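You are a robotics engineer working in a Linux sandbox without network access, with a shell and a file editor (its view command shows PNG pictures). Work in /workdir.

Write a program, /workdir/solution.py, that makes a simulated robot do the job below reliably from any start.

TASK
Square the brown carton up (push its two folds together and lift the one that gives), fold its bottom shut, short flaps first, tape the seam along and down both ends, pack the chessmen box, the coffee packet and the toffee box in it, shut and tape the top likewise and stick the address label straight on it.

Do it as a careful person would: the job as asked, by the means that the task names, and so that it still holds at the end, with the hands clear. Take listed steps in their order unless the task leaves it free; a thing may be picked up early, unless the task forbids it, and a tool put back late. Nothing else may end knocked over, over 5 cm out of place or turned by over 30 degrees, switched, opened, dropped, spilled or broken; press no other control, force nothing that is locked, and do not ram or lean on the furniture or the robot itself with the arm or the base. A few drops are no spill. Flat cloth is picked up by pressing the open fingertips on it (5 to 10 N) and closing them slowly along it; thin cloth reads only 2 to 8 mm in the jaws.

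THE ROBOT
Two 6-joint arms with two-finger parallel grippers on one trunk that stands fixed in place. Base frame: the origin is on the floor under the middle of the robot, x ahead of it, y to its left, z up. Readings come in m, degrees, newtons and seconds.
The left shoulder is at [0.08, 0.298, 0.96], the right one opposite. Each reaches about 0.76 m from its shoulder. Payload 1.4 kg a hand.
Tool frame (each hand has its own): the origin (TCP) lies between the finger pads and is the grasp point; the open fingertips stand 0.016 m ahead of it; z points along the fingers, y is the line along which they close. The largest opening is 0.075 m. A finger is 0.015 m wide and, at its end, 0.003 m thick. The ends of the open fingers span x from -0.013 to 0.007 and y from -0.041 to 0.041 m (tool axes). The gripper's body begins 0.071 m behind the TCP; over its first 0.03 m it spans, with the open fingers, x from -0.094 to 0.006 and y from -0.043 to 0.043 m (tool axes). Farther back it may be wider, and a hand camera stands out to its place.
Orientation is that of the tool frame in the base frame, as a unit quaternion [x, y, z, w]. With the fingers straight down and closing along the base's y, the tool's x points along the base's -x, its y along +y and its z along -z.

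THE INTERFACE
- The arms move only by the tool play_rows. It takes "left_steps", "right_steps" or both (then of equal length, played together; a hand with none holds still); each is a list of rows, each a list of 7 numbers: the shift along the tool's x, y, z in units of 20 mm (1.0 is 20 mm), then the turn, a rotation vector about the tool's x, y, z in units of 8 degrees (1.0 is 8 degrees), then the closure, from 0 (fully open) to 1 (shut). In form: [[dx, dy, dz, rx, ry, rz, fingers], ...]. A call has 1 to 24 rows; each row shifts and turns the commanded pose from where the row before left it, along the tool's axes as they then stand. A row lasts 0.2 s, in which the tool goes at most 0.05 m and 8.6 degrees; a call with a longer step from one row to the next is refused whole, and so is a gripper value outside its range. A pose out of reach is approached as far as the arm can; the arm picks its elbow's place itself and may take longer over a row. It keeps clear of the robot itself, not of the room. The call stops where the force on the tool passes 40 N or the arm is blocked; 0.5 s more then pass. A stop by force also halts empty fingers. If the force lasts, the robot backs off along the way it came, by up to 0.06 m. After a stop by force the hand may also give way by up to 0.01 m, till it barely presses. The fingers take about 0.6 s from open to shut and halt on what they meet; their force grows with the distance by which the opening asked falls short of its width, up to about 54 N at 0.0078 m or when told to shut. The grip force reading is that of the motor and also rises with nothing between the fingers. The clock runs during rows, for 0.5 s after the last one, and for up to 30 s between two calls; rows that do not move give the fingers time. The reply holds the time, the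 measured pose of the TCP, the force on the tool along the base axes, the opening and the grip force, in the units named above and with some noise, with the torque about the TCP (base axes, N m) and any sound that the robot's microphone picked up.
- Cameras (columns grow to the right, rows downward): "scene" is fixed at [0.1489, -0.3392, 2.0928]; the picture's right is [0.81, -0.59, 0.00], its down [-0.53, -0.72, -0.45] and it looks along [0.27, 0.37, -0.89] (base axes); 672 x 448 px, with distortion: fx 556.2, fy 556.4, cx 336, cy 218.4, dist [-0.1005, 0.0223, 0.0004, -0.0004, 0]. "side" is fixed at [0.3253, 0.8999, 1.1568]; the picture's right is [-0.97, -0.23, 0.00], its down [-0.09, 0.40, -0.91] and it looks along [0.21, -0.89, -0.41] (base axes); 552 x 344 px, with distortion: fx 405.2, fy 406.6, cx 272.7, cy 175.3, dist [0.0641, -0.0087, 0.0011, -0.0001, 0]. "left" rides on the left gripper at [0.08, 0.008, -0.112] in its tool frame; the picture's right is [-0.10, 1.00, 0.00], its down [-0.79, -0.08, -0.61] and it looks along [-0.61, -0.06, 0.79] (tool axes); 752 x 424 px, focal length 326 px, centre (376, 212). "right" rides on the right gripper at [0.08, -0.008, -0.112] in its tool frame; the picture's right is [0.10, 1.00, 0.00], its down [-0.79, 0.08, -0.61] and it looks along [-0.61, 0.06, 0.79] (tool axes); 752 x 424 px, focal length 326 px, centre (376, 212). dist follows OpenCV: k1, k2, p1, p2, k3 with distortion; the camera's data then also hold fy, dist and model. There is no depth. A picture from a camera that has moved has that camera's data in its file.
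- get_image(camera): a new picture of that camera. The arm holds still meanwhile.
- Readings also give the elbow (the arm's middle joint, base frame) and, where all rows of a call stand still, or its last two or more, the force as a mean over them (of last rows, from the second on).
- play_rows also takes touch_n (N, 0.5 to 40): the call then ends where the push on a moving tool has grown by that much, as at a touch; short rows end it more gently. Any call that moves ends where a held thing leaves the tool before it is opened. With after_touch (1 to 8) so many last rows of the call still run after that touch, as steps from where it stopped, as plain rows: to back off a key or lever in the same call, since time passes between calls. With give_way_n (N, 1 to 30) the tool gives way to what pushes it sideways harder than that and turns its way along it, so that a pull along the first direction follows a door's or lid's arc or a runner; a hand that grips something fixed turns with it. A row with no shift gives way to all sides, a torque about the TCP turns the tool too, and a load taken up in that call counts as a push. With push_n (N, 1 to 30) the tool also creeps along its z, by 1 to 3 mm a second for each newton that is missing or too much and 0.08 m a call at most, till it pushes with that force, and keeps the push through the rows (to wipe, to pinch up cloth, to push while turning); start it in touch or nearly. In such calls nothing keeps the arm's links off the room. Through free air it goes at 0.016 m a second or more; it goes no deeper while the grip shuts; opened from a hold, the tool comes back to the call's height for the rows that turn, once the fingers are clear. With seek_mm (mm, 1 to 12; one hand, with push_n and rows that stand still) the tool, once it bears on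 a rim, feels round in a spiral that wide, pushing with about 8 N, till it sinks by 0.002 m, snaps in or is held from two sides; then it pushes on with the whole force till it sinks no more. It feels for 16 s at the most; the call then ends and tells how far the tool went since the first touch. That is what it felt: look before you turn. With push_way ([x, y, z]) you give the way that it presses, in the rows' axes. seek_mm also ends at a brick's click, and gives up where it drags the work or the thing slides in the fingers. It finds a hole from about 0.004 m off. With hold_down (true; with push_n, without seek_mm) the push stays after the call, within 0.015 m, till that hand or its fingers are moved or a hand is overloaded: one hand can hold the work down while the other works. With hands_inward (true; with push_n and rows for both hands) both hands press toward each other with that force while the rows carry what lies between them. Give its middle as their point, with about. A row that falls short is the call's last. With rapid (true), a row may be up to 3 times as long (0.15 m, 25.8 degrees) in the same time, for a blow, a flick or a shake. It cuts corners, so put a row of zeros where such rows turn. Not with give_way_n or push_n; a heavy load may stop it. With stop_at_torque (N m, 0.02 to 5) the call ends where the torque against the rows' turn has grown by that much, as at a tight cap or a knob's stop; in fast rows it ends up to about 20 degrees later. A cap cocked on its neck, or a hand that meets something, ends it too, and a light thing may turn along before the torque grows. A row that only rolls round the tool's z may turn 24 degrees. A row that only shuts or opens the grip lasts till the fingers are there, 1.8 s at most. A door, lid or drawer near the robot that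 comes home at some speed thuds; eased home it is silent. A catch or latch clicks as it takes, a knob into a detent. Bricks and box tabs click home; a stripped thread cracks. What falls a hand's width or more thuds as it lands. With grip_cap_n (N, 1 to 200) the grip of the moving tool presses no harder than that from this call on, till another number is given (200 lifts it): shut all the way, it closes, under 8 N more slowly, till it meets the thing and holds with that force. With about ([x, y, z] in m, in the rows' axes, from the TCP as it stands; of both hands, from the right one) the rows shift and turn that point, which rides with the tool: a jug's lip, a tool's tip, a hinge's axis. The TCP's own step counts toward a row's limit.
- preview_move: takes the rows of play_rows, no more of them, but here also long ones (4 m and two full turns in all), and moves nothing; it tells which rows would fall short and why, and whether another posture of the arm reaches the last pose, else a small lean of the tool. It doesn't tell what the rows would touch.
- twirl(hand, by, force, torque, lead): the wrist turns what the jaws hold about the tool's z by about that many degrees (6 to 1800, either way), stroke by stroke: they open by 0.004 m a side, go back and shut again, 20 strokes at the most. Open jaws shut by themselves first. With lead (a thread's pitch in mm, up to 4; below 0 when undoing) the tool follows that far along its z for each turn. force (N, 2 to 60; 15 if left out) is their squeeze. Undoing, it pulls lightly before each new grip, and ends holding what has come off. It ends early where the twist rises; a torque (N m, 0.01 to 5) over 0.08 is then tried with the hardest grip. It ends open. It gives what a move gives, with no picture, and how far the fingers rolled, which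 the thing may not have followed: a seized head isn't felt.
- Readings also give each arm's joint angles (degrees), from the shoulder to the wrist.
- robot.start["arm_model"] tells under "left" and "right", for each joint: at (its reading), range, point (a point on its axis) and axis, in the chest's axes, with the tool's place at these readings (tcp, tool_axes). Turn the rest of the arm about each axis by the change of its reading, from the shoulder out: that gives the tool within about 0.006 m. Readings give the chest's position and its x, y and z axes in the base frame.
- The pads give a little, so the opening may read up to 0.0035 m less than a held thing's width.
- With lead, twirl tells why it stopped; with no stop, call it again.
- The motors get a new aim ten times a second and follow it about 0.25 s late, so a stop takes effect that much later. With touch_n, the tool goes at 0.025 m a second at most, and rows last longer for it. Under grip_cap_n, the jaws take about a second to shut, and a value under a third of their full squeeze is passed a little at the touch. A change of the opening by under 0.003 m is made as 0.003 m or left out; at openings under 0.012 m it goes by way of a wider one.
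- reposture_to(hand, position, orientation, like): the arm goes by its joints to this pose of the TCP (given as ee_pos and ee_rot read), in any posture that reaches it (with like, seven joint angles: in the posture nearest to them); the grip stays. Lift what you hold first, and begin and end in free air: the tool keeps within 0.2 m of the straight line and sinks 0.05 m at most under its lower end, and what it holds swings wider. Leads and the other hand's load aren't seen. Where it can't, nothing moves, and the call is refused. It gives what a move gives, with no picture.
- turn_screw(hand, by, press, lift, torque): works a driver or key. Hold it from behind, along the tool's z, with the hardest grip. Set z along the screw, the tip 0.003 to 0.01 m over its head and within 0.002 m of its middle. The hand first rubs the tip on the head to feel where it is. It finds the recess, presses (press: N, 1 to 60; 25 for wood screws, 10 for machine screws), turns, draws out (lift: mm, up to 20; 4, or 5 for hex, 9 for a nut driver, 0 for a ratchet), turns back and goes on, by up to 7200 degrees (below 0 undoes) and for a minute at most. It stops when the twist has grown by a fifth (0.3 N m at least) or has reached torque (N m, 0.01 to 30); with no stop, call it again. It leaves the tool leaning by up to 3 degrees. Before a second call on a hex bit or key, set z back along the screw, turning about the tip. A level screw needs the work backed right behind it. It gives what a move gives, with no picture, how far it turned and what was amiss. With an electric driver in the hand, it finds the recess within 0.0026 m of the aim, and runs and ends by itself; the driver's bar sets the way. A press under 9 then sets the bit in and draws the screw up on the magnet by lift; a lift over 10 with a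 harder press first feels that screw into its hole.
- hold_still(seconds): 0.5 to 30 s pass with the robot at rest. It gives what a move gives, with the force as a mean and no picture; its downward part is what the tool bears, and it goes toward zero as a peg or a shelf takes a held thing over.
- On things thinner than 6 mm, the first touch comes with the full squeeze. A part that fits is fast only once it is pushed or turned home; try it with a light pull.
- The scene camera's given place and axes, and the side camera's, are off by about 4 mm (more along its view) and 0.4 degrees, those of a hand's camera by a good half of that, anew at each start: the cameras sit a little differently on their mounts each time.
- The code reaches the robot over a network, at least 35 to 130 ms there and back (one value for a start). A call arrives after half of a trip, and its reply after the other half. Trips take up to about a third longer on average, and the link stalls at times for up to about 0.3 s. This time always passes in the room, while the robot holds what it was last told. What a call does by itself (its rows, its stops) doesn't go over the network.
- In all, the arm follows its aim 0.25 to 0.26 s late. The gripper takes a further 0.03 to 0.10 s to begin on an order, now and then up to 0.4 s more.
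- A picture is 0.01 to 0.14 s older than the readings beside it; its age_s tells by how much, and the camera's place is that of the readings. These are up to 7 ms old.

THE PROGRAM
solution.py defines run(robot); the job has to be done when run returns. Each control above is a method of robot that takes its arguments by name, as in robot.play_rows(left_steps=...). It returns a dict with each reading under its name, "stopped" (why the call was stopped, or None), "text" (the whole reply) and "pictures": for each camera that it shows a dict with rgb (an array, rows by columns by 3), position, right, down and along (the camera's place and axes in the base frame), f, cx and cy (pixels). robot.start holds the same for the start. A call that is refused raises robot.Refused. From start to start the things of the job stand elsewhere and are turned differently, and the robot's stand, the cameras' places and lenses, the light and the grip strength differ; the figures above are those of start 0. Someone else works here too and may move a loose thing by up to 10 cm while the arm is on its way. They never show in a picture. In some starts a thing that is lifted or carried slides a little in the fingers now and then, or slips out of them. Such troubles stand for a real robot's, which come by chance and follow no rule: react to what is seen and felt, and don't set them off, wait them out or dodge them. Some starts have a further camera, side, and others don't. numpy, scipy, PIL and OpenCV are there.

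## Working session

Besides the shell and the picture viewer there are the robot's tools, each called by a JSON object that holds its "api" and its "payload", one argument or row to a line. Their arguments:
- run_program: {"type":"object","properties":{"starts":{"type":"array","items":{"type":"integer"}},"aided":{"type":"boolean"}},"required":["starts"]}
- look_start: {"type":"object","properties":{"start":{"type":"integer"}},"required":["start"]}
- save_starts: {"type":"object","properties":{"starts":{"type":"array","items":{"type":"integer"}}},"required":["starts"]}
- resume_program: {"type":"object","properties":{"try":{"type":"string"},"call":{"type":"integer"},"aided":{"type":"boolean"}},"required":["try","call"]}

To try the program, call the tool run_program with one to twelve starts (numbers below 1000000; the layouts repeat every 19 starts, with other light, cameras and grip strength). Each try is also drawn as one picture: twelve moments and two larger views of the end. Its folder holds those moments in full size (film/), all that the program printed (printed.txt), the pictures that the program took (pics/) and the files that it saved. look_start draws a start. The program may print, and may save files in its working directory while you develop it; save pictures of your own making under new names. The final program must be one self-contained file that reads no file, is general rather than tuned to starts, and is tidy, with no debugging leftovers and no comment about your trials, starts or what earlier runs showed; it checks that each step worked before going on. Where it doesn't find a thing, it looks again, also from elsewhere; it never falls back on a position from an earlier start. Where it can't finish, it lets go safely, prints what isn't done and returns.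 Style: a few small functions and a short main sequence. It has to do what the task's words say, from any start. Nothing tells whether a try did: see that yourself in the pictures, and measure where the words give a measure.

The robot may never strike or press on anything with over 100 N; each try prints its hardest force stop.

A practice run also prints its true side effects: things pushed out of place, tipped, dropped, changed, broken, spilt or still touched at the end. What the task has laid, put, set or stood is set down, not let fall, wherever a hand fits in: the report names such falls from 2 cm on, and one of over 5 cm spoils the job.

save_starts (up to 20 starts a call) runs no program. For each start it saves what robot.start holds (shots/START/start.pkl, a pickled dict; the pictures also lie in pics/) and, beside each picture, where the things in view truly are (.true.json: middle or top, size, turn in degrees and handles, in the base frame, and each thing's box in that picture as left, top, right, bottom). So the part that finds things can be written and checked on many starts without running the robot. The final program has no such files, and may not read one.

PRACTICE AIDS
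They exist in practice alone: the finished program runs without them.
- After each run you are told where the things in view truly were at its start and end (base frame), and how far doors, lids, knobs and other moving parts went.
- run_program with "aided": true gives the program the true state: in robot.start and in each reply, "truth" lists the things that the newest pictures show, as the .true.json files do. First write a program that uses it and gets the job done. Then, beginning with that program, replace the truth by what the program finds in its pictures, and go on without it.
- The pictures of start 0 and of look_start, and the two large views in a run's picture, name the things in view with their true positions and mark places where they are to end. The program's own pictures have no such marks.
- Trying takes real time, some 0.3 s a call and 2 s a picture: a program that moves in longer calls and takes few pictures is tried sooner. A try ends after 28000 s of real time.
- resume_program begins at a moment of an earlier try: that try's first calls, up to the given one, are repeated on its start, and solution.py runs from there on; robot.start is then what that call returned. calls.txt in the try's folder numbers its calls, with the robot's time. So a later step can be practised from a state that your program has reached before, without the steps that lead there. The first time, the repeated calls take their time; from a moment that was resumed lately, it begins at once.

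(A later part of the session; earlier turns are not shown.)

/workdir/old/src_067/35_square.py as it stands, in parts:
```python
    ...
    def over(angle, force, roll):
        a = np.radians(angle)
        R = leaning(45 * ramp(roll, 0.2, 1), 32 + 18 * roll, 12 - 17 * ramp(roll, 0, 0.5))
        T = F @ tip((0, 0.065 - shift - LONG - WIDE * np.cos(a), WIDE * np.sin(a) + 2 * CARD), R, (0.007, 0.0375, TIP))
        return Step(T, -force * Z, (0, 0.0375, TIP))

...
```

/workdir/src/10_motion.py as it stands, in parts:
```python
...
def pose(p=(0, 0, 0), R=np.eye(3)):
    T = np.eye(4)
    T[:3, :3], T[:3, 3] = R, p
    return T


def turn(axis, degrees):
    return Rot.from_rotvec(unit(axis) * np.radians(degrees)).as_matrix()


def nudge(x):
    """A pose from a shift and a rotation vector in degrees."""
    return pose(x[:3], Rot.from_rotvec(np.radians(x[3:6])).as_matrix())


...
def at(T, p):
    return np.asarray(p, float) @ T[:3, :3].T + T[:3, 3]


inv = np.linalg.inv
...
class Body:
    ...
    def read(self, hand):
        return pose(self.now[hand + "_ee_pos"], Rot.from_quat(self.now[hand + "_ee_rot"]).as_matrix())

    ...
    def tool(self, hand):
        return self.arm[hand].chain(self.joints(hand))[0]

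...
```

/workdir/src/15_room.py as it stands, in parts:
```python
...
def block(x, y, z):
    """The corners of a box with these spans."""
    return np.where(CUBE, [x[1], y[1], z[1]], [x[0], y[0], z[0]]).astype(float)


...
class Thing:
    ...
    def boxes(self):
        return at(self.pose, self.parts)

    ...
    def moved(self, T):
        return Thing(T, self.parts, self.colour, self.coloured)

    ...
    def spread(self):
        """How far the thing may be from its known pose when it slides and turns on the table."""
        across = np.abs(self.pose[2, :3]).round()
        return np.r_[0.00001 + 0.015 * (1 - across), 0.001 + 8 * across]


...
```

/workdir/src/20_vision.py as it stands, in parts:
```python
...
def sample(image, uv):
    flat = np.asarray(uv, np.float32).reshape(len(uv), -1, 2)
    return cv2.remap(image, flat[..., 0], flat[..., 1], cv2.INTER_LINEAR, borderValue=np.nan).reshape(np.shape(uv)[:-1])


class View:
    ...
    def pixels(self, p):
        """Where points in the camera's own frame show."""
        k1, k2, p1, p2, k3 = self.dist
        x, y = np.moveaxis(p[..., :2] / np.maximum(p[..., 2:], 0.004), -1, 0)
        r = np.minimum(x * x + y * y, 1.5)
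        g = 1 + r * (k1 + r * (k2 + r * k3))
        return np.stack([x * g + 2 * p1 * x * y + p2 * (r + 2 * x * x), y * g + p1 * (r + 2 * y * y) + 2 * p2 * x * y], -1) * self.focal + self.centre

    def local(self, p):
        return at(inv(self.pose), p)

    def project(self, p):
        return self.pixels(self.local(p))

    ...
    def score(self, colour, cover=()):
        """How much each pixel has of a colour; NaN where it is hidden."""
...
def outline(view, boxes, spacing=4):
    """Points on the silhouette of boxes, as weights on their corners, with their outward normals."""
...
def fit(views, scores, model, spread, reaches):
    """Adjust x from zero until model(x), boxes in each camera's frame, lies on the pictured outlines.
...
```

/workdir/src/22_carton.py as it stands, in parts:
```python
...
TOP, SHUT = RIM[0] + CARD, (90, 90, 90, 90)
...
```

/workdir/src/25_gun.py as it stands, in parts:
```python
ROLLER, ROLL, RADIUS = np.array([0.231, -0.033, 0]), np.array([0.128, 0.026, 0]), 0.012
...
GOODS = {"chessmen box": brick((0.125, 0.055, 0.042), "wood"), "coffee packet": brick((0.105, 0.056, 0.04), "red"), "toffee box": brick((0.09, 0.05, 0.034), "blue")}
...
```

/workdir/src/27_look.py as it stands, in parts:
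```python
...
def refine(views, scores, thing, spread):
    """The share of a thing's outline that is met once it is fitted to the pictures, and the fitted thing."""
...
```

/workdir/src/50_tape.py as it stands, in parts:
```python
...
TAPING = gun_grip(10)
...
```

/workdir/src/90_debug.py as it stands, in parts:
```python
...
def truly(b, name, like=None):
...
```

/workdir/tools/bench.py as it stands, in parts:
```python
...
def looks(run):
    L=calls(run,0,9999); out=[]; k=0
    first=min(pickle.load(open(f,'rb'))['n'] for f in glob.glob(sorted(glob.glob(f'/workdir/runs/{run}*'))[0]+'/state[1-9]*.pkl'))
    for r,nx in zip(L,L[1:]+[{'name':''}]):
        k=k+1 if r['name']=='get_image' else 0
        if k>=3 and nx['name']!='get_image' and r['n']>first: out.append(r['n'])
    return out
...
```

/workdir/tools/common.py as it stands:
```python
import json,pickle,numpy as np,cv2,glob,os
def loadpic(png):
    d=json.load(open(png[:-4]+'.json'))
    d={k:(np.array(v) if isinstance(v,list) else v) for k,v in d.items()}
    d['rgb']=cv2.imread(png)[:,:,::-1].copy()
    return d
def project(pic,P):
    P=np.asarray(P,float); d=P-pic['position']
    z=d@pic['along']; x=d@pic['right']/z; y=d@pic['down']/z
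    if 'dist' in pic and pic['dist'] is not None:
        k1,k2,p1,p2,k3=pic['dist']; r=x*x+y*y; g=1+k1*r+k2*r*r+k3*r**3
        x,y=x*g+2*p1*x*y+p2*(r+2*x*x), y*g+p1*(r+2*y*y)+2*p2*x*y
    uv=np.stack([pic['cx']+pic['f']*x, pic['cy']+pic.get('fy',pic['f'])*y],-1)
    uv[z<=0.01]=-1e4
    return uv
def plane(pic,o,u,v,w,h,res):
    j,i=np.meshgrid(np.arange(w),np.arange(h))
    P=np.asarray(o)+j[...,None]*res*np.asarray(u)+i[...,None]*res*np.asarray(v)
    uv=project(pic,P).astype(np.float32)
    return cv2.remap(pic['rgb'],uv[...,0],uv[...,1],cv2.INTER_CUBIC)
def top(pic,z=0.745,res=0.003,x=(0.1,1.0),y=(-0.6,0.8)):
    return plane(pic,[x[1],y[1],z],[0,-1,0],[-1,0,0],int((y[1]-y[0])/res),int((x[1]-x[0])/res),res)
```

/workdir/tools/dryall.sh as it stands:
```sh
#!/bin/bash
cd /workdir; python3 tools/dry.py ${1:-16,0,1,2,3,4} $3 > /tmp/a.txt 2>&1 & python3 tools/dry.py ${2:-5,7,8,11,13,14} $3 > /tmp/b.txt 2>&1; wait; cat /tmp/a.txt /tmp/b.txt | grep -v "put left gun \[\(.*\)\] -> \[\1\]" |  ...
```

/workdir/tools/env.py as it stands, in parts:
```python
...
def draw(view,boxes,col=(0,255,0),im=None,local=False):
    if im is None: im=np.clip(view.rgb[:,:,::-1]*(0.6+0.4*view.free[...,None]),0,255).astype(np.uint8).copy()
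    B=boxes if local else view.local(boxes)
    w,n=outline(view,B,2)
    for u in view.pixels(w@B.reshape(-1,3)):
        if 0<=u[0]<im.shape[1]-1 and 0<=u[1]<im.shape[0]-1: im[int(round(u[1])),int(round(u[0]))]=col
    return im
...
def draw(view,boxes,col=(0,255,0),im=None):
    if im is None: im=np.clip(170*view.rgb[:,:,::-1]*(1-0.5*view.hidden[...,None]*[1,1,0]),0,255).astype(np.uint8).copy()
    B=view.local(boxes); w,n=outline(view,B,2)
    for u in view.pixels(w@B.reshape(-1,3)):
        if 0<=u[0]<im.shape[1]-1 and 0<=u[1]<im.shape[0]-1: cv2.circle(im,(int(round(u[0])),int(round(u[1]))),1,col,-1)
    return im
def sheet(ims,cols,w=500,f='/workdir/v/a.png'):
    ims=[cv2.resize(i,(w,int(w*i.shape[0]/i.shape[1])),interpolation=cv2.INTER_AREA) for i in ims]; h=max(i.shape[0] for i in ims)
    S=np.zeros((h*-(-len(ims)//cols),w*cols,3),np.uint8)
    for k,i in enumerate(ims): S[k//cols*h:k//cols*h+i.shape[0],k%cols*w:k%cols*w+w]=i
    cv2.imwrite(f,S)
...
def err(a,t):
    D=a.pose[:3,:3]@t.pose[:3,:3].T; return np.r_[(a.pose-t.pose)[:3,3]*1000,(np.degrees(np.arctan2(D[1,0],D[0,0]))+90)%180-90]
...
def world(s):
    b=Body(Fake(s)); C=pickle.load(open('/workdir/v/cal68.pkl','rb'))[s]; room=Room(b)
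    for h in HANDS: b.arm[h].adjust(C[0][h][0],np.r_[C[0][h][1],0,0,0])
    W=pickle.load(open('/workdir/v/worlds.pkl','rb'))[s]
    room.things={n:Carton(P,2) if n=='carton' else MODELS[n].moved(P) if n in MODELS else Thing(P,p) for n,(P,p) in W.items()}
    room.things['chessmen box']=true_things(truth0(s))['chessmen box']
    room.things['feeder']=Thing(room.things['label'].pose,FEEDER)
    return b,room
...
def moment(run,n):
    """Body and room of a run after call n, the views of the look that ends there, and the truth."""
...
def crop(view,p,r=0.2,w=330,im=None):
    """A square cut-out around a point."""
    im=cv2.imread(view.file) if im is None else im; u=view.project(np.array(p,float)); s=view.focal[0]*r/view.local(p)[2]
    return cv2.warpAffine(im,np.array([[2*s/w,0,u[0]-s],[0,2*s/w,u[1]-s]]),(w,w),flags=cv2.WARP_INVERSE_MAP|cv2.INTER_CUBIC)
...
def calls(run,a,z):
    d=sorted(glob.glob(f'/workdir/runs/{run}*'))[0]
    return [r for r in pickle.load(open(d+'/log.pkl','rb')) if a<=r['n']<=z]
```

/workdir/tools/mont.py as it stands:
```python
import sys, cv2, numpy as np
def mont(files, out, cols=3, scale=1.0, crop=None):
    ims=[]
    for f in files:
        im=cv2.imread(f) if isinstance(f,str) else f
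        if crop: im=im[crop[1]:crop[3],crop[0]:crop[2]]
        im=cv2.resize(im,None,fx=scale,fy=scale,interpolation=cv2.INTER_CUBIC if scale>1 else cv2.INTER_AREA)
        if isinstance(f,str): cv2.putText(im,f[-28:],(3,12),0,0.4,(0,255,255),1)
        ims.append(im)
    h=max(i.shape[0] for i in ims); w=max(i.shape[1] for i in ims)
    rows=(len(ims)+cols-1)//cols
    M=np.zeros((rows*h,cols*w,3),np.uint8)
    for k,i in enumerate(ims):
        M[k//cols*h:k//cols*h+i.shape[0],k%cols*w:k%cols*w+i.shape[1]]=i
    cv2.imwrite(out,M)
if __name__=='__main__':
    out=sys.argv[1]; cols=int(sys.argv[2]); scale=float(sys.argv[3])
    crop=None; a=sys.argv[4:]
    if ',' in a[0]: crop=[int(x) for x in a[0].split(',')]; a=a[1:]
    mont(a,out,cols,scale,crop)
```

View /workdir/v/a.png

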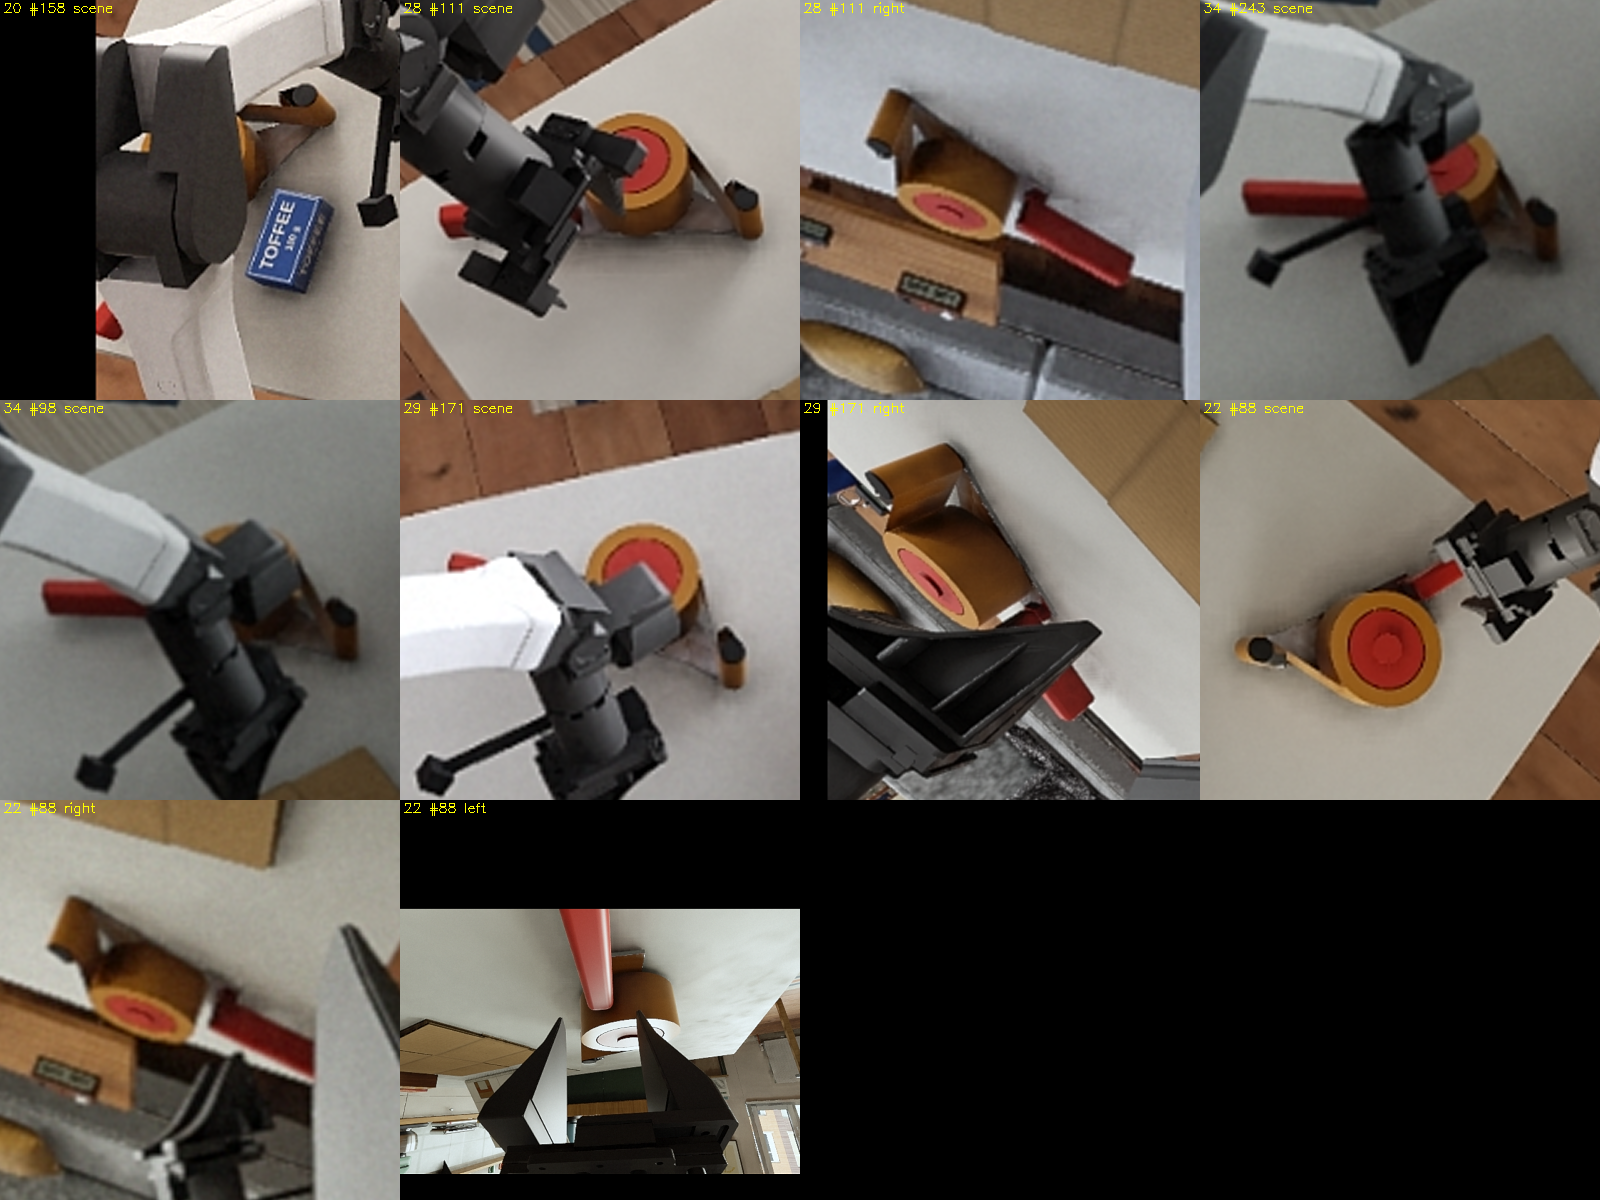

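```bash
cd /workdir; cat > /tmp/t.py <<'P'
exec(open('/workdir/tools/env.py').read())
exec(open('/workdir/tools/bench.py').read().split("if __name__")[0].split('import time')[1])
ims=[]
H=[]
for run in ('20','22','25','28','29','34'):
    run='075_start'+run
    S=pickle.load(open(sorted(glob.glob(f'/workdir/runs/{run}*'))[0]+'/states.pkl','rb'))
    for n in looks(run):
        st=pickle.loads(S[n])
        if st['room']['held'].get('left',('',))[0]=='gun': H.append((run,n))
print(H)
for run,n in H[:4]:
    b,room,V,T=moment(run,n)
    G=room.things['gun'].moved(b.tool('left')@inv(TAPING))
    for v in V:
        if v.camera=='left': ims.append(cv2.imread(v.file))
        if v.camera=='scene': ims.append(crop(v,at(G.pose,ROLL),0.2,752)[164:588])
        if v.camera=='right': ims.append(cv2.imread(v.file))
sheet(ims,3,530)
P
python3 /tmp/t.py
```

```text
[('075_start20', 265), ('075_start20', 314), ('075_start20', 365), ('075_start20', 387), ('075_start22', 210), ('075_start22', 232), ('075_start22', 265), ('075_start22', 287)]
```

View /workdir/v/a.png

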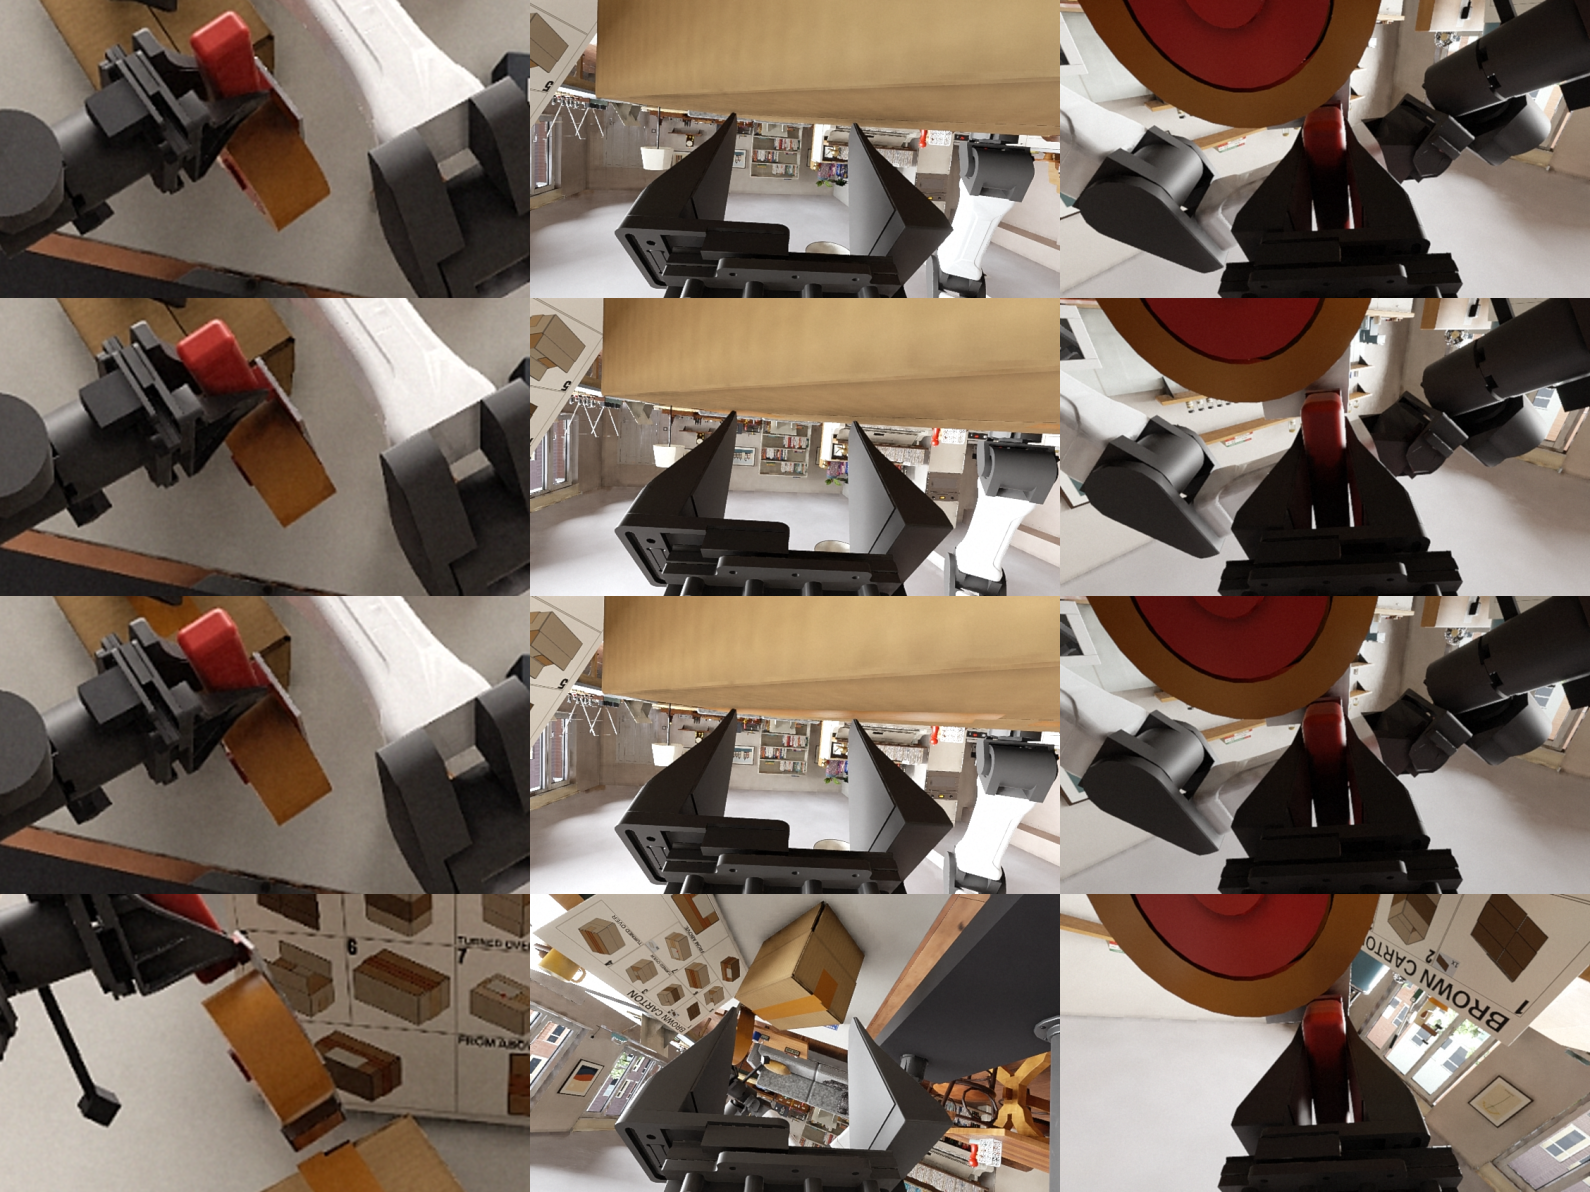

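```bash
cd /workdir; cat > /tmp/t.py <<'P'
exec(open('/workdir/tools/env.py').read())
for run,a,z in (('20',250,390),('22',195,290)):
    run='075_start'+run
    b,room,V,T=moment(run,a); last=None
    for r in calls(run,a,z):
        if 'left_ee_pos' not in r or r['name']=='get_image': continue
        b.now=r
        t=[t for t in r.get('truth') or [] if 'gun' in t['name']]
        if t and 0.015<r['left_opening']<0.03:
            t=t[0]; G=b.tool('left')@inv(TAPING)
            c,h=at(inv(G),[t['centre'],t['handles'][0]])*1000
            d=c-h
            s=f"h={h.round().astype(int)} pitch={np.degrees(np.arctan2(d[2],d[0])):.0f} yaw={np.degrees(np.arctan2(d[1],d[0]))-10.4:.0f} rollerz={h[2]+d[2]*2.48:.0f}"
            if r['n']%2==0 or G[2,2]>0.9: print(run[-2:],r['n'],s,f"zup={G[2,2]:.1f} o={r['left_opening']*1000:.1f}", 'F',np.round(np.array(r['left_ft_force'])@G[:3,:3]).astype(int))
P
python3 /tmp/t.py
```

```text
20 258 h=[4 0 0] pitch=0 yaw=0 rollerz=0 zup=1.0 o=21.7 F [0 2 1]
20 259 h=[ 5 -1 -2] pitch=0 yaw=0 rollerz=-1 zup=1.0 o=21.7 F [ 2  0 -6]
20 260 h=[-2  0 -1] pitch=-0 yaw=-0 rollerz=-3 zup=0.6 o=21.7 F [ 4 -3 -4]
20 266 h=[ 0  2 -2] pitch=-0 yaw=0 rollerz=-3 zup=0.0 o=21.7 F [ 3  4 -1]
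20 268 h=[-1  0 -2] pitch=-0 yaw=-0 rollerz=-3 zup=0.0 o=21.7 F [ 6 -1  1]
20 270 h=[-8  0  0] pitch=-2 yaw=-1 rollerz=-7 zup=0.0 o=21.7 F [-13   2   1]
20 272 h=[-3  2 -2] pitch=0 yaw=0 rollerz=-2 zup=0.0 o=21.7 F [-1  6  3]
20 274 h=[-2  2 -2] pitch=-0 yaw=1 rollerz=-4 zup=0.0 o=21.7 F [-6  6  0]
20 276 h=[-3 -1 -3] pitch=-0 yaw=-0 rollerz=-3 zup=0.0 o=21.7 F [ 6 -1  1]
20 278 h=[-1 -2  2] pitch=-2 yaw=-1 rollerz=-7 zup=-0.0 o=21.7 F [-5 -6  0]
20 280 h=[-1 -3  1] pitch=-2 yaw=-1 rollerz=-6 zup=-0.0 o=21.7 F [ -5 -10  -1]
20 282 h=[ 2 -1 -2] pitch=-1 yaw=-1 rollerz=-7 zup=-0.0 o=21.7 F [ 3 -4 -2]
20 283 h=[8 1 2] pitch=-5 yaw=0 rollerz=-17 zup=1.0 o=21.7 F [-1  4 -7]
20 284 h=[9 0 3] pitch=-5 yaw=0 rollerz=-17 zup=1.0 o=21.7 F [ 1  4 -5]
20 285 h=[10  0  3] pitch=-4 yaw=-1 rollerz=-13 zup=1.0 o=21.7 F [-1 -3  3]
20 307 h=[6 0 0] pitch=0 yaw=-0 rollerz=-0 zup=1.0 o=21.7 F [1 3 0]
20 308 h=[ 5  0 -2] pitch=0 yaw=-0 rollerz=-1 zup=1.0 o=21.7 F [ 1  1 -6]
20 310 h=[8 0 3] pitch=-5 yaw=-0 rollerz=-18 zup=0.0 o=21.7 F [ 1 -1 -1]
20 316 h=[8 2 2] pitch=-5 yaw=0 rollerz=-18 zup=0.0 o=21.7 F [ 7  3 -1]
20 318 h=[7 2 3] pitch=-5 yaw=0 rollerz=-18 zup=0.0 o=21.7 F [5 2 3]
20 320 h=[-2  1  4] pitch=-7 yaw=-0 rollerz=-23 zup=-0.0 o=21.7 F [-12   3   0]
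20 322 h=[5 2 1] pitch=-4 yaw=1 rollerz=-17 zup=0.0 o=21.7 F [-3  9  0]
20 324 h=[6 2 2] pitch=-5 yaw=1 rollerz=-18 zup=0.0 o=21.9 F [-3  7  2]
20 326 h=[6 2 2] pitch=-5 yaw=0 rollerz=-18 zup=0.0 o=21.9 F [2 5 2]
20 328 h=[ 2 -2  4] pitch=-5 yaw=-1 rollerz=-18 zup=-0.0 o=21.7 F [-4 -9 -1]
20 330 h=[ 1 -2  4] pitch=-6 yaw=-1 rollerz=-19 zup=-0.0 o=21.7 F [-3 -5  1]
20 332 h=[ 6 -1  1] pitch=-5 yaw=-0 rollerz=-18 zup=-0.0 o=21.7 F [ 6 -2  0]
20 334 h=[11  1  2] pitch=-5 yaw=0 rollerz=-16 zup=1.0 o=21.7 F [-1 -5 -4]
20 335 h=[12  0  3] pitch=-4 yaw=-0 rollerz=-14 zup=1.0 o=21.7 F [ 0  1 -3]
20 336 h=[13  0  3] pitch=-4 yaw=-0 rollerz=-14 zup=1.0 o=21.7 F [ 0 -3  0]
20 358 h=[ 4 -1  0] pitch=-0 yaw=1 rollerz=-0 zup=1.0 o=21.7 F [ 0 -2  2]
20 359 h=[ 3 -1 -1] pitch=-0 yaw=0 rollerz=-2 zup=1.0 o=21.7 F [ 0  1 -7]
20 360 h=[-1  1  2] pitch=-3 yaw=0 rollerz=-10 zup=0.4 o=21.7 F [ 6 -3 -2]
20 366 h=[1 3 0] pitch=-3 yaw=1 rollerz=-11 zup=0.0 o=21.7 F [ 4  6 -1]
20 368 h=[1 0 1] pitch=-3 yaw=0 rollerz=-12 zup=0.0 o=21.7 F [5 0 1]
20 370 h=[-6  1  2] pitch=-4 yaw=0 rollerz=-16 zup=0.0 o=21.7 F [-12   4   0]
20 372 h=[-2  2  0] pitch=-3 yaw=0 rollerz=-12 zup=0.0 o=21.7 F [-3  8  3]
20 374 h=[-2  3  1] pitch=-3 yaw=-0 rollerz=-12 zup=0.0 o=21.7 F [-2  7  1]
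20 376 h=[-1  0  1] pitch=-3 yaw=0 rollerz=-12 zup=0.0 o=21.7 F [11  3  3]
20 378 h=[-6 -2  3] pitch=-4 yaw=-1 rollerz=-13 zup=-0.0 o=21.7 F [-7 -8 -2]
20 380 h=[-5 -3  3] pitch=-3 yaw=-1 rollerz=-11 zup=-0.0 o=21.7 F [ -7 -12  -3]
20 382 h=[-1 -1 -1] pitch=-3 yaw=0 rollerz=-13 zup=-0.0 o=21.7 F [6 0 1]
20 388 h=[-2 -1  0] pitch=-3 yaw=-0 rollerz=-12 zup=-0.0 o=21.7 F [ 6 -1  1]
20 389 h=[5 1 1] pitch=-3 yaw=-0 rollerz=-10 zup=1.0 o=21.7 F [ 0  3 -4]
20 390 h=[5 0 1] pitch=-3 yaw=-0 rollerz=-9 zup=1.0 o=21.7 F [ 2  5 -6]
22 203 h=[-7 -2  0] pitch=-0 yaw=-0 rollerz=-1 zup=1.0 o=21.8 F [ 1 -1  2]
22 204 h=[-7 -2 -1] pitch=-1 yaw=-0 rollerz=-3 zup=1.0 o=21.8 F [ 1  2 -7]
22 206 h=[-1  6  6] pitch=-0 yaw=-0 rollerz=6 zup=0.0 o=21.8 F [2 1 1]
22 212 h=[0 7 7] pitch=-1 yaw=1 rollerz=4 zup=0.0 o=21.8 F [7 4 0]
22 214 h=[0 5 7] pitch=-1 yaw=0 rollerz=3 zup=0.0 o=21.8 F [ 3 -1  0]
22 216 h=[-7  6  7] pitch=-1 yaw=1 rollerz=2 zup=0.0 o=21.8 F [-12   3  -1]
22 218 h=[2 9 4] pitch=0 yaw=0 rollerz=5 zup=0.0 o=21.8 F [2 6 1]
22 220 h=[2 8 5] pitch=-0 yaw=1 rollerz=3 zup=0.0 o=21.8 F [3 3 1]
22 222 h=[1 4 6] pitch=-0 yaw=-1 rollerz=5 zup=0.0 o=21.8 F [ 2 -3  1]
22 224 h=[-1  5  6] pitch=-0 yaw=-1 rollerz=5 zup=-0.0 o=21.8 F [-5 -7 -1]
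22 226 h=[1 7 4] pitch=1 yaw=-1 rollerz=6 zup=-0.0 o=21.8 F [7 0 2]
22 228 h=[1 7 3] pitch=1 yaw=-1 rollerz=5 zup=-0.0 o=21.8 F [ 6 -1  1]
22 234 h=[-7 -3 -1] pitch=1 yaw=0 rollerz=2 zup=1.0 o=21.8 F [-2  5 -7]
22 235 h=[-7 -2 -1] pitch=-0 yaw=0 rollerz=-2 zup=1.0 o=21.8 F [ 1  0 -2]
22 236 h=[-8 -2 -1] pitch=-0 yaw=0 rollerz=-2 zup=1.0 o=21.8 F [ 0  1 -2]
22 258 h=[-6 -2 -2] pitch=-0 yaw=0 rollerz=-2 zup=1.0 o=21.8 F [ 0 -1 -1]
22 259 h=[-7 -2 -3] pitch=0 yaw=-1 rollerz=-3 zup=1.0 o=21.8 F [ 0  3 -7]
22 260 h=[4 0 5] pitch=-0 yaw=-0 rollerz=3 zup=0.4 o=21.8 F [ 0 -1 -1]
22 266 h=[0 7 5] pitch=-0 yaw=0 rollerz=3 zup=0.0 o=21.8 F [ 5  6 -2]
22 268 h=[0 5 5] pitch=-1 yaw=0 rollerz=2 zup=0.0 o=21.8 F [ 0  0 -3]
22 270 h=[-9  8  7] pitch=-2 yaw=-0 rollerz=-1 zup=0.0 o=21.8 F [-12   2   0]
22 272 h=[2 9 3] pitch=0 yaw=1 rollerz=4 zup=0.0 o=21.8 F [-6  6 -1]
22 274 h=[2 8 3] pitch=0 yaw=1 rollerz=4 zup=0.0 o=21.8 F [-2  7  2]
22 276 h=[1 6 3] pitch=0 yaw=0 rollerz=3 zup=0.0 o=21.8 F [7 0 3]
22 278 h=[0 5 5] pitch=-0 yaw=-1 rollerz=4 zup=-0.0 o=21.8 F [-6 -5  1]
22 280 h=[0 4 5] pitch=-0 yaw=-1 rollerz=4 zup=-0.0 o=21.8 F [ -5 -10  -2]
22 282 h=[1 7 2] pitch=0 yaw=-1 rollerz=2 zup=-0.0 o=21.8 F [ 5 -1  1]
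22 288 h=[1 7 2] pitch=0 yaw=-1 rollerz=2 zup=-0.0 o=21.8 F [ 4 -1  1]
22 289 h=[-6 -3 -3] pitch=1 yaw=-0 rollerz=-0 zup=1.0 o=21.8 F [ 0  2 -2]
22 290 h=[-7 -1 -3] pitch=-0 yaw=-0 rollerz=-4 zup=1.0 o=21.8 F [ 0  0 -5]
```

```bash
cd /workdir; cat > /tmp/t.py <<'P'
exec(open('/workdir/tools/env.py').read())
def disc(r,z,n=12,c=ROLL):
    w=r*np.tan(np.pi/2/n)
    return np.array([c+block((-r,r),(-w,w),(z-0.0003,z))@turn(Z,a) for a in np.arange(n)*180/n])
M=[('20',265),('20',314),('20',365),('20',387),('22',210),('22',232),('22',265),('22',287)]
VS=[];GS=[]
for run,n in M:
    b,room,V,T=moment('075_start'+run,n)
    v=[v for v in V if v.camera=='left'][0]; VS.append(v); GS.append(inv(v.pose)@b.tool('left')@inv(TAPING))
pickle.dump([(v.rgb,v.hidden,G) for v,G in zip(VS,GS)],open('/tmp/inhand.pkl','wb'))
# geometry from nominal ones
idx=[0,4,5,6,7]
def model(x):
    c=ROLL+[x[0],x[1],0]
    return [at(GS[i],d) for d in (disc(0.037+x[2],0.026+x[3],c=c),disc(0.053+x[4],0.024+x[5],c=c)) for i in idx]
x,met=fit([VS[i] for i in idx]*2,[VS[i].score(c) for c in ('red','warm') for i in idx],model,np.array([.005,.005,.004,.003,.004,.003]),(0.01,0.006,0.003,0.002,0.001))
print(x*1000,met)
c=ROLL+[x[0],x[1],0]; D=(disc(0.037+x[2],0.026+x[3],c=c),disc(0.053+x[4],0.024+x[5],c=c))
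ims=[]
pad=at(TAPING,(0,0,0))
for m,v,G in zip(M,VS,GS):
    def model(x): return [at(G@pose(pad)@nudge(x)@pose(-pad),d) for d in D]
    x,met=fit([v,v],[v.score('red'),v.score('warm')],model,np.array([.008,.0005,.005,.5,6,.5]),(0.012,0.008,0.004,0.002,0.001))
    S=pose(pad)@nudge(x)@pose(-pad)
    print(m,(x*[1e3,1e3,1e3,1,1,1]).round(1),round(met,2),'h',(S[:3,3]*1000).round(),'roller',((at(S,ROLLER)-ROLLER)*1000).round())
    im=None
    for d in model(x): im=draw(v,at(v.pose,d),im=im)
    ims.append(im[:260,50:550])
sheet(ims[:6],3,500)
P
python3 /tmp/t.py
```

```text
[-0.4568  0.9962 -0.2307 -1.5732 -0.5048  0.1573] 0.6356945722171113
('20', 265) [ 2.   0.2  1.1 -0.1 -0.9  0.2] 1.01 h [ 2. -0.  0.] roller [2. 1. 4.]
('20', 314) [ 9.4  0.2  1.2 -0.1  4.3  0.2] 0.93 h [10.  0.  5.] roller [  9.   1. -12.]
('20', 365) [ 2.7  0.1  1.4 -0.   1.8  0.2] 0.9 h [ 3. -0.  3.] roller [ 3.  1. -4.]
('20', 387) [ 2.5 -0.   2.6  0.1  2.6 -0. ] 0.86 h [3. 0. 5.] roller [ 2. -0. -5.]
('22', 210) [ 0.4  0.  -1.3  0.  -1.3  0. ] 1.06 h [ 0. -0. -2.] roller [0. 0. 3.]
('22', 232) [ 0.3  0.  -0.1  0.1 -0.8  0.1] 0.94 h [ 0. -0. -1.] roller [0. 0. 2.]
('22', 265) [ 0.4  0.3 -2.1 -0.  -0.3  0.4] 0.96 h [ 0. -0. -2.] roller [ 1.  2. -1.]
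('22', 287) [ 0.6 -0.1 -1.2  0.  -0.8 -0.1] 0.94 h [ 1.  0. -2.] roller [ 0. -0.  1.]
```

View /workdir/v/a.png

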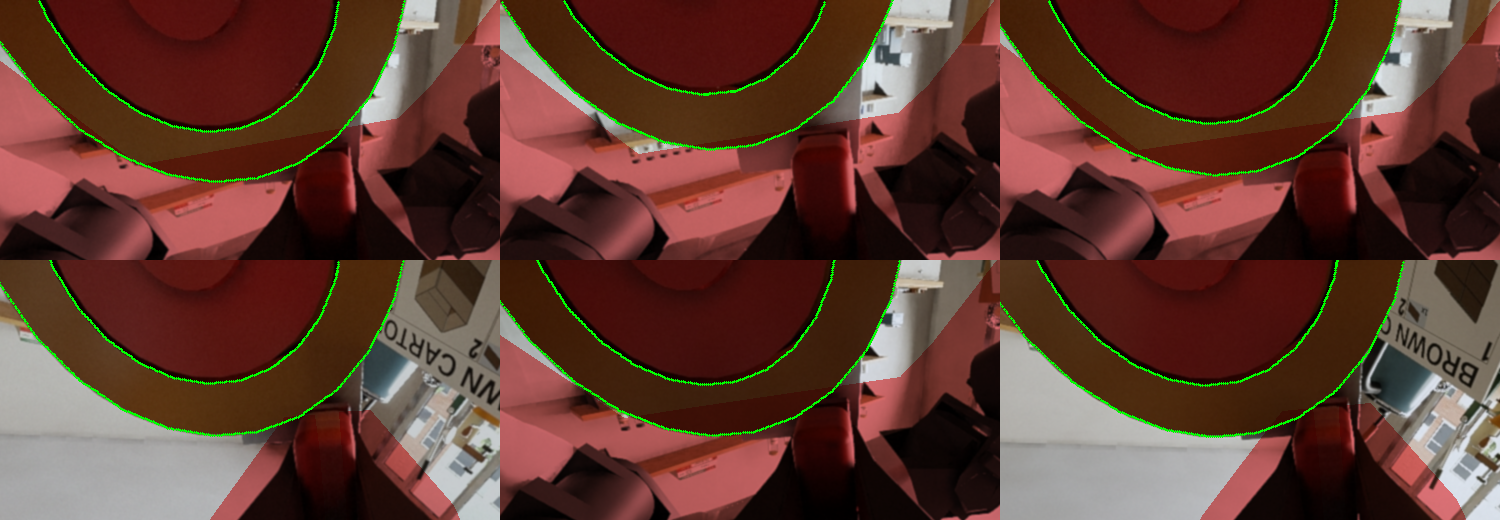

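```bash
cd /workdir; cat > /tmp/t.py <<'P'
exec(open('/workdir/tools/env.py').read())
exec(open('/workdir/tools/bench.py').read().split("if __name__")[0].split('import time')[1])
print([n for n in looks('075_start20') if 280<n<420],[n for n in looks('075_start22') if 200<n<320])
ims=[]
for run,n in (('20',387),('22',232),('22',287),('20',[n for n in looks('075_start20') if n>336][0])):
    b,room,V,T=moment('075_start'+run,n); c=truly(b,'carton',room.things['carton'])
    print(run,n,c)
    for v in V[:2]:
        ims.append(crop(v,c.pose[:3,3],0.17,400))
        r,g,bl=np.moveaxis(v.rgb,-1,0); w=np.where(v.hidden,np.nan,(r-bl)/(r+0.08)).astype(np.float32)
        for y in (0.012,0.05): print('  ',v.camera,y,sample(w,v.project(at(c.pose,[(x,y,TOP) for x in np.linspace(-0.1,0.1,9)]))).round(2))
sheet(ims,4,400)
P
python3 /tmp/t.py
```

```text
[294, 305, 314, 345, 356, 365, 387, 400, 406, 415] [201, 210, 232, 245, 256, 265, 287, 300, 306, 315]
20 387 [0.412 0.119 0.866] yaw=45.4 z=1.00 a=87 un=[0 1 1 0] ov=[90 90 90 90]
   scene 0.012 [0.7  0.69 0.69 0.69 0.68 0.68 0.7  0.73 0.77]
   scene 0.05 [0.4  0.42 0.41 0.42 0.43 0.42 0.43 0.42 0.41]
   right 0.012 [0.65 0.65 0.66 0.67 0.67 0.65 0.63 0.62 0.5 ]
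   right 0.05 [0.32 0.32 0.33 0.33 0.33 0.34 0.34 0.33 0.33]
22 232 [0.405 0.118 0.866] yaw=45.6 z=1.00 a=87 un=[1 1 1 0] ov=[90 90 90 90]
   scene 0.012 [0.73 0.74 0.75 0.74 0.75 0.74 0.74 0.73 0.72]
   scene 0.05 [0.48 0.44 0.44 0.44 0.44 0.45 0.46 0.45 0.45]
   right 0.012 [0.59 0.61 0.6  0.62 0.61 0.62 0.59 0.57 0.5 ]
   right 0.05 [0.36 0.39 0.39 0.39 0.39 0.39 0.39 0.4  0.33]
22 287 [0.404 0.119 0.866] yaw=45.7 z=1.00 a=87 un=[0 1 2 0] ov=[90 90 90 90]
   scene 0.012 [0.73 0.75 0.75 0.74 0.75 0.74 0.73 0.73 0.72]
   scene 0.05 [0.46 0.44 0.44 0.44 0.44 0.45 0.46 0.46 0.46]
   right 0.012 [0.59 0.61 0.61 0.61 0.61 0.6  0.58 0.57 0.47]
   right 0.05 [0.36 0.39 0.39 0.4  0.41 0.4  0.39 0.41 0.32]
20 345 [0.412 0.119 0.866] yaw=45.3 z=1.00 a=87 un=[2 1 2 0] ov=[90 90 90 90]
   scene 0.012 [0.7  0.52 0.68 0.69 0.68 0.68 0.66 0.66 0.67]
   scene 0.05 [0.38 0.38 0.39 0.39 0.38 0.41 0.4  0.38 0.39]
   right 0.012 [0.66 0.36 0.6  0.58 0.57 0.57 0.56 0.55 0.44]
   right 0.05 [0.29 0.29 0.29 0.29 0.3  0.3  0.29 0.3  0.3 ]
```

View /workdir/v/a.png

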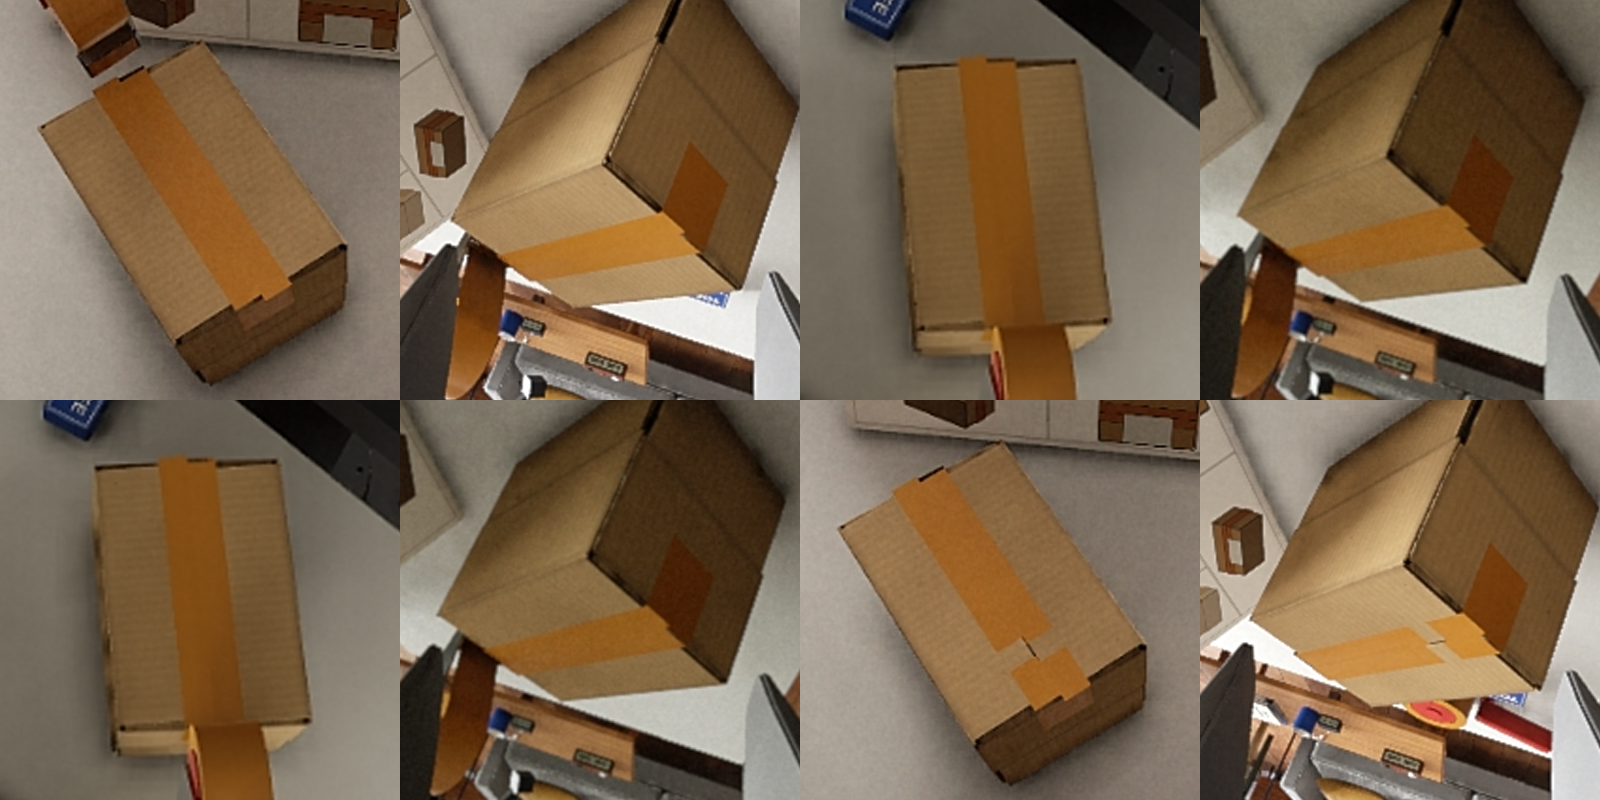

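```bash
cd /workdir; cat > /tmp/t.py <<'P'
exec(open('/workdir/tools/env.py').read())
for run,n0 in (('22',455),('20',585)):
  run='075_start'+run
  b,room,V,T=moment(run,n0-6)
  for r in calls(run,n0-2,n0+75):
    if r['name']!='play_rows': continue
    b.now=r; T.update({t['name']:t for t in r.get('truth') or []}); b.robot.truth=list(T.values())
    c=truly(b,'carton',room.things['carton']); H=inv(c.pose)@b.tool('left')
    if abs(H[0,3])<0.08 and abs(H[1,3])<0.07 and H[2,3]<0.07:
        print(run[-2:],r['n'],'tcp',(H[:3,3]*1000).round().astype(int),'F',(np.array(r['left_ft_force'])@c.pose[:3,:3]).round().astype(int),'M',(np.array(r['left_torque'])@c.pose[:3,:3]).round(1),f"o={r['left_opening']*1000:.0f}",f'a={c.angle:.0f}',c.over.round().astype(int),*[f"{k[:2]}{(at(inv(c.pose),T[k]['centre'])*1000).round().astype(int)}{T[k]['tilt']}" for k in GOODS if k in T and np.linalg.norm(at(inv(c.pose),T[k]['centre']))<0.12],(r['stopped'] or '')[:20], 'cerr',(at(inv(c.pose),room.things['carton'].pose[:3,3])*1000).round().astype(int))
P
python3 /tmp/t.py
```

```text
22 454 tcp [  9 -37  50] F [0 1 0] M [-0.1  0.   0. ] o=55 a=93 [-1  1  0  1] ch[ -3  25 -25]0 co[ -1 -32  38]8  cerr [ 5 -5  1]
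22 455 tcp [  4 -33   7] F [ 3  2 29] M [ 0.5 -0.6 -0.1] o=55 a=93 [-2  1  0  1] ch[ -2  25 -24]1 co[ -3 -32   1]8  cerr [ 5 -4  1]
22 456 tcp [  3 -33   7] F [ 3  2 30] M [ 0.6 -0.5 -0.1] o=55 a=93 [-2  1  0  1] ch[ -2  25 -24]1 co[ -3 -32   1]8  cerr [ 5 -4  1]
22 482 tcp [  7 -37  51] F [-4  5  1] M [-0.1 -0.  -0. ] o=55 a=93 [-2  1  0  1] ch[ -4  29 -25]0 co[ -4 -32  37]7  cerr [ 4 -3  1]
22 483 tcp [  9 -35  -3] F [-3  2  2] M [ 0. -0. -0.] o=55 a=93 [-2  1  0  1] ch[ -5  32 -25]0 co[ -4 -32 -17]7  cerr [4 0 1]
22 484 tcp [  9 -31  -5] F [-1  1  2] M [0.1 0.  0. ] o=63 a=93 [-2  1  0  1] ch[ -7  42 -25]0 co[ -3 -31 -26]0  cerr [4 3 1]
22 506 tcp [ 8 -3 39] F [0 0 1] M [ 0.  0. -0.] o=49 a=93 [-2  1  0  1] ch[ -7  43 -25]0 co[ -3 -30 -26]0 to[-6  2 28]1  cerr [4 3 1]
22 507 tcp [ 8 -3 27] F [-1  0  1] M [ 0.1  0.  -0. ] o=49 a=93 [-2  1  0  1] ch[ -7  43 -25]0 co[ -3 -30 -26]0 to[-6  2 16]1  cerr [4 3 1]
22 508 tcp [ 8 -3 24] F [0 0 1] M [ 0. -0. -0.] o=57 a=93 [-2  1  0  1] ch[ -7  43 -25]0 co[ -3 -30 -26]0 to[-6 -1 13]3  cerr [4 3 1]
20 584 tcp [ -2 -27  51] F [0 2 0] M [-0.1 -0.   0.1] o=56 a=93 [-1  1  0  0] ch[ -7  25 -25]0 co[ -8 -33  32]8  cerr [-3  6  1]
20 585 tcp [ -4 -24   9] F [ 2  3 29] M [ 0.8 -0.3 -0.1] o=55 a=93 [-2  1  0  0] ch[ -8  25 -24]2 co[ -7 -34  -4]8  cerr [-3  7  1]
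20 586 tcp [ -4 -24   9] F [ 3  4 29] M [ 0.8 -0.3 -0.1] o=55 a=93 [-2  1  0  0] ch[ -8  25 -24]2 co[ -7 -34  -4]8  cerr [-3  7  1]
20 612 tcp [  0 -27  51] F [-2  4 -1] M [-0.  -0.1  0. ] o=55 a=93 [-2  1  0  0] ch[-12  39 -25]0 co[ -4 -33  32]8  cerr [-4  8  1]
20 613 tcp [  0 -26  -1] F [1 0 5] M [ 0.1  0.1 -0. ] o=55 a=93 [-2  1  0  0] ch[-11  39 -25]0 co[ -4 -33 -20]8  cerr [-5  9  1]
20 614 tcp [  0 -22  -3] F [-2  3  3] M [-0.2  0.   0. ] o=63 a=93 [-2  1  0  0] ch[-12  41 -25]0 co[ -4 -30 -26]0  cerr [-5 13  1]
20 654 tcp [ 1  4 40] F [0 1 0] M [0. 0. 0.] o=49 a=93 [-2  1  0  0] ch[-12  41 -25]0 co[ -4 -30 -26]0 to[-5  0 26]1  cerr [-5 13  1]
20 655 tcp [ 1  4 27] F [0 0 2] M [ 0.1 -0.1 -0. ] o=49 a=93 [-2  1  0  0] ch[-12  41 -25]0 co[ -4 -30 -26]0 to[-5  0 14]1  cerr [-5 13  1]
20 656 tcp [ 1  4 25] F [-1  1  1] M [-0. -0. -0.] o=57 a=93 [-2  1  0  0] ch[-12  41 -25]0 co[ -4 -30 -26]0 to[-6 -1 12]3  cerr [-5 13  1]
```

```bash
cd /workdir; cat > /tmp/t.py <<'P'
exec(open('/workdir/tools/env.py').read())
ims=[];sc=[]
for run,n,name in (('25',98,'toffee box'),('29',89,'toffee box'),('20',112,'toffee box'),('29',430,'chessmen box')):
    b,room,V,T=moment('075_start'+run,n)
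    t=truly(b,name); met,f=refine(V,[v.score(t.colour) for v in V],t,t.spread()); print(run,n,met,err(f,t).round(1))
    for v in V:
        u=v.project(t.pose[:3,3])
        if v.local(t.pose[:3,3])[2]>0.05 and 0<u[0]<v.size[1] and 0<u[1]<v.size[0] and len(ims)<8 and not v.hidden[int(u[1]),int(u[0])]:
            w=200; r=0.08; s=v.focal[0]*r/v.local(t.pose[:3,3])[2]
            a=crop(v,t.pose[:3,3],r,w); c=crop(v,t.pose[:3,3],r,w,im=np.uint8(np.nan_to_num(v.score(t.colour),nan=.3)*255)[...,None].repeat(3,2))
            B=v.local(f.boxes()); W,_=outline(v,B,1)
            for p in (v.pixels(W@B.reshape(-1,3))-u+s)*w/2/s: cv2.circle(c,tuple(p.round().astype(int)),1,(0,200,0),-1)
            ims.append(cv2.putText(a,f'{run} #{n} {v.camera}',(3,12),0,0.45,(0,255,255),1)); sc.append(c)
sheet(ims+sc,len(ims),200)
P
python3 /tmp/t.py
```

```text
25 98 0.35036496350364965 [-4.2  2.7  0.  -5.1]
29 89 0.40476190476190477 [ 0.7 -4.   0.  -5.1]
20 112 0.2808988764044944 [-1.1  2.6 -0.   2.8]
29 430 0.30857142857142855 [-5.8 -3.5  0.  -1.7]
```

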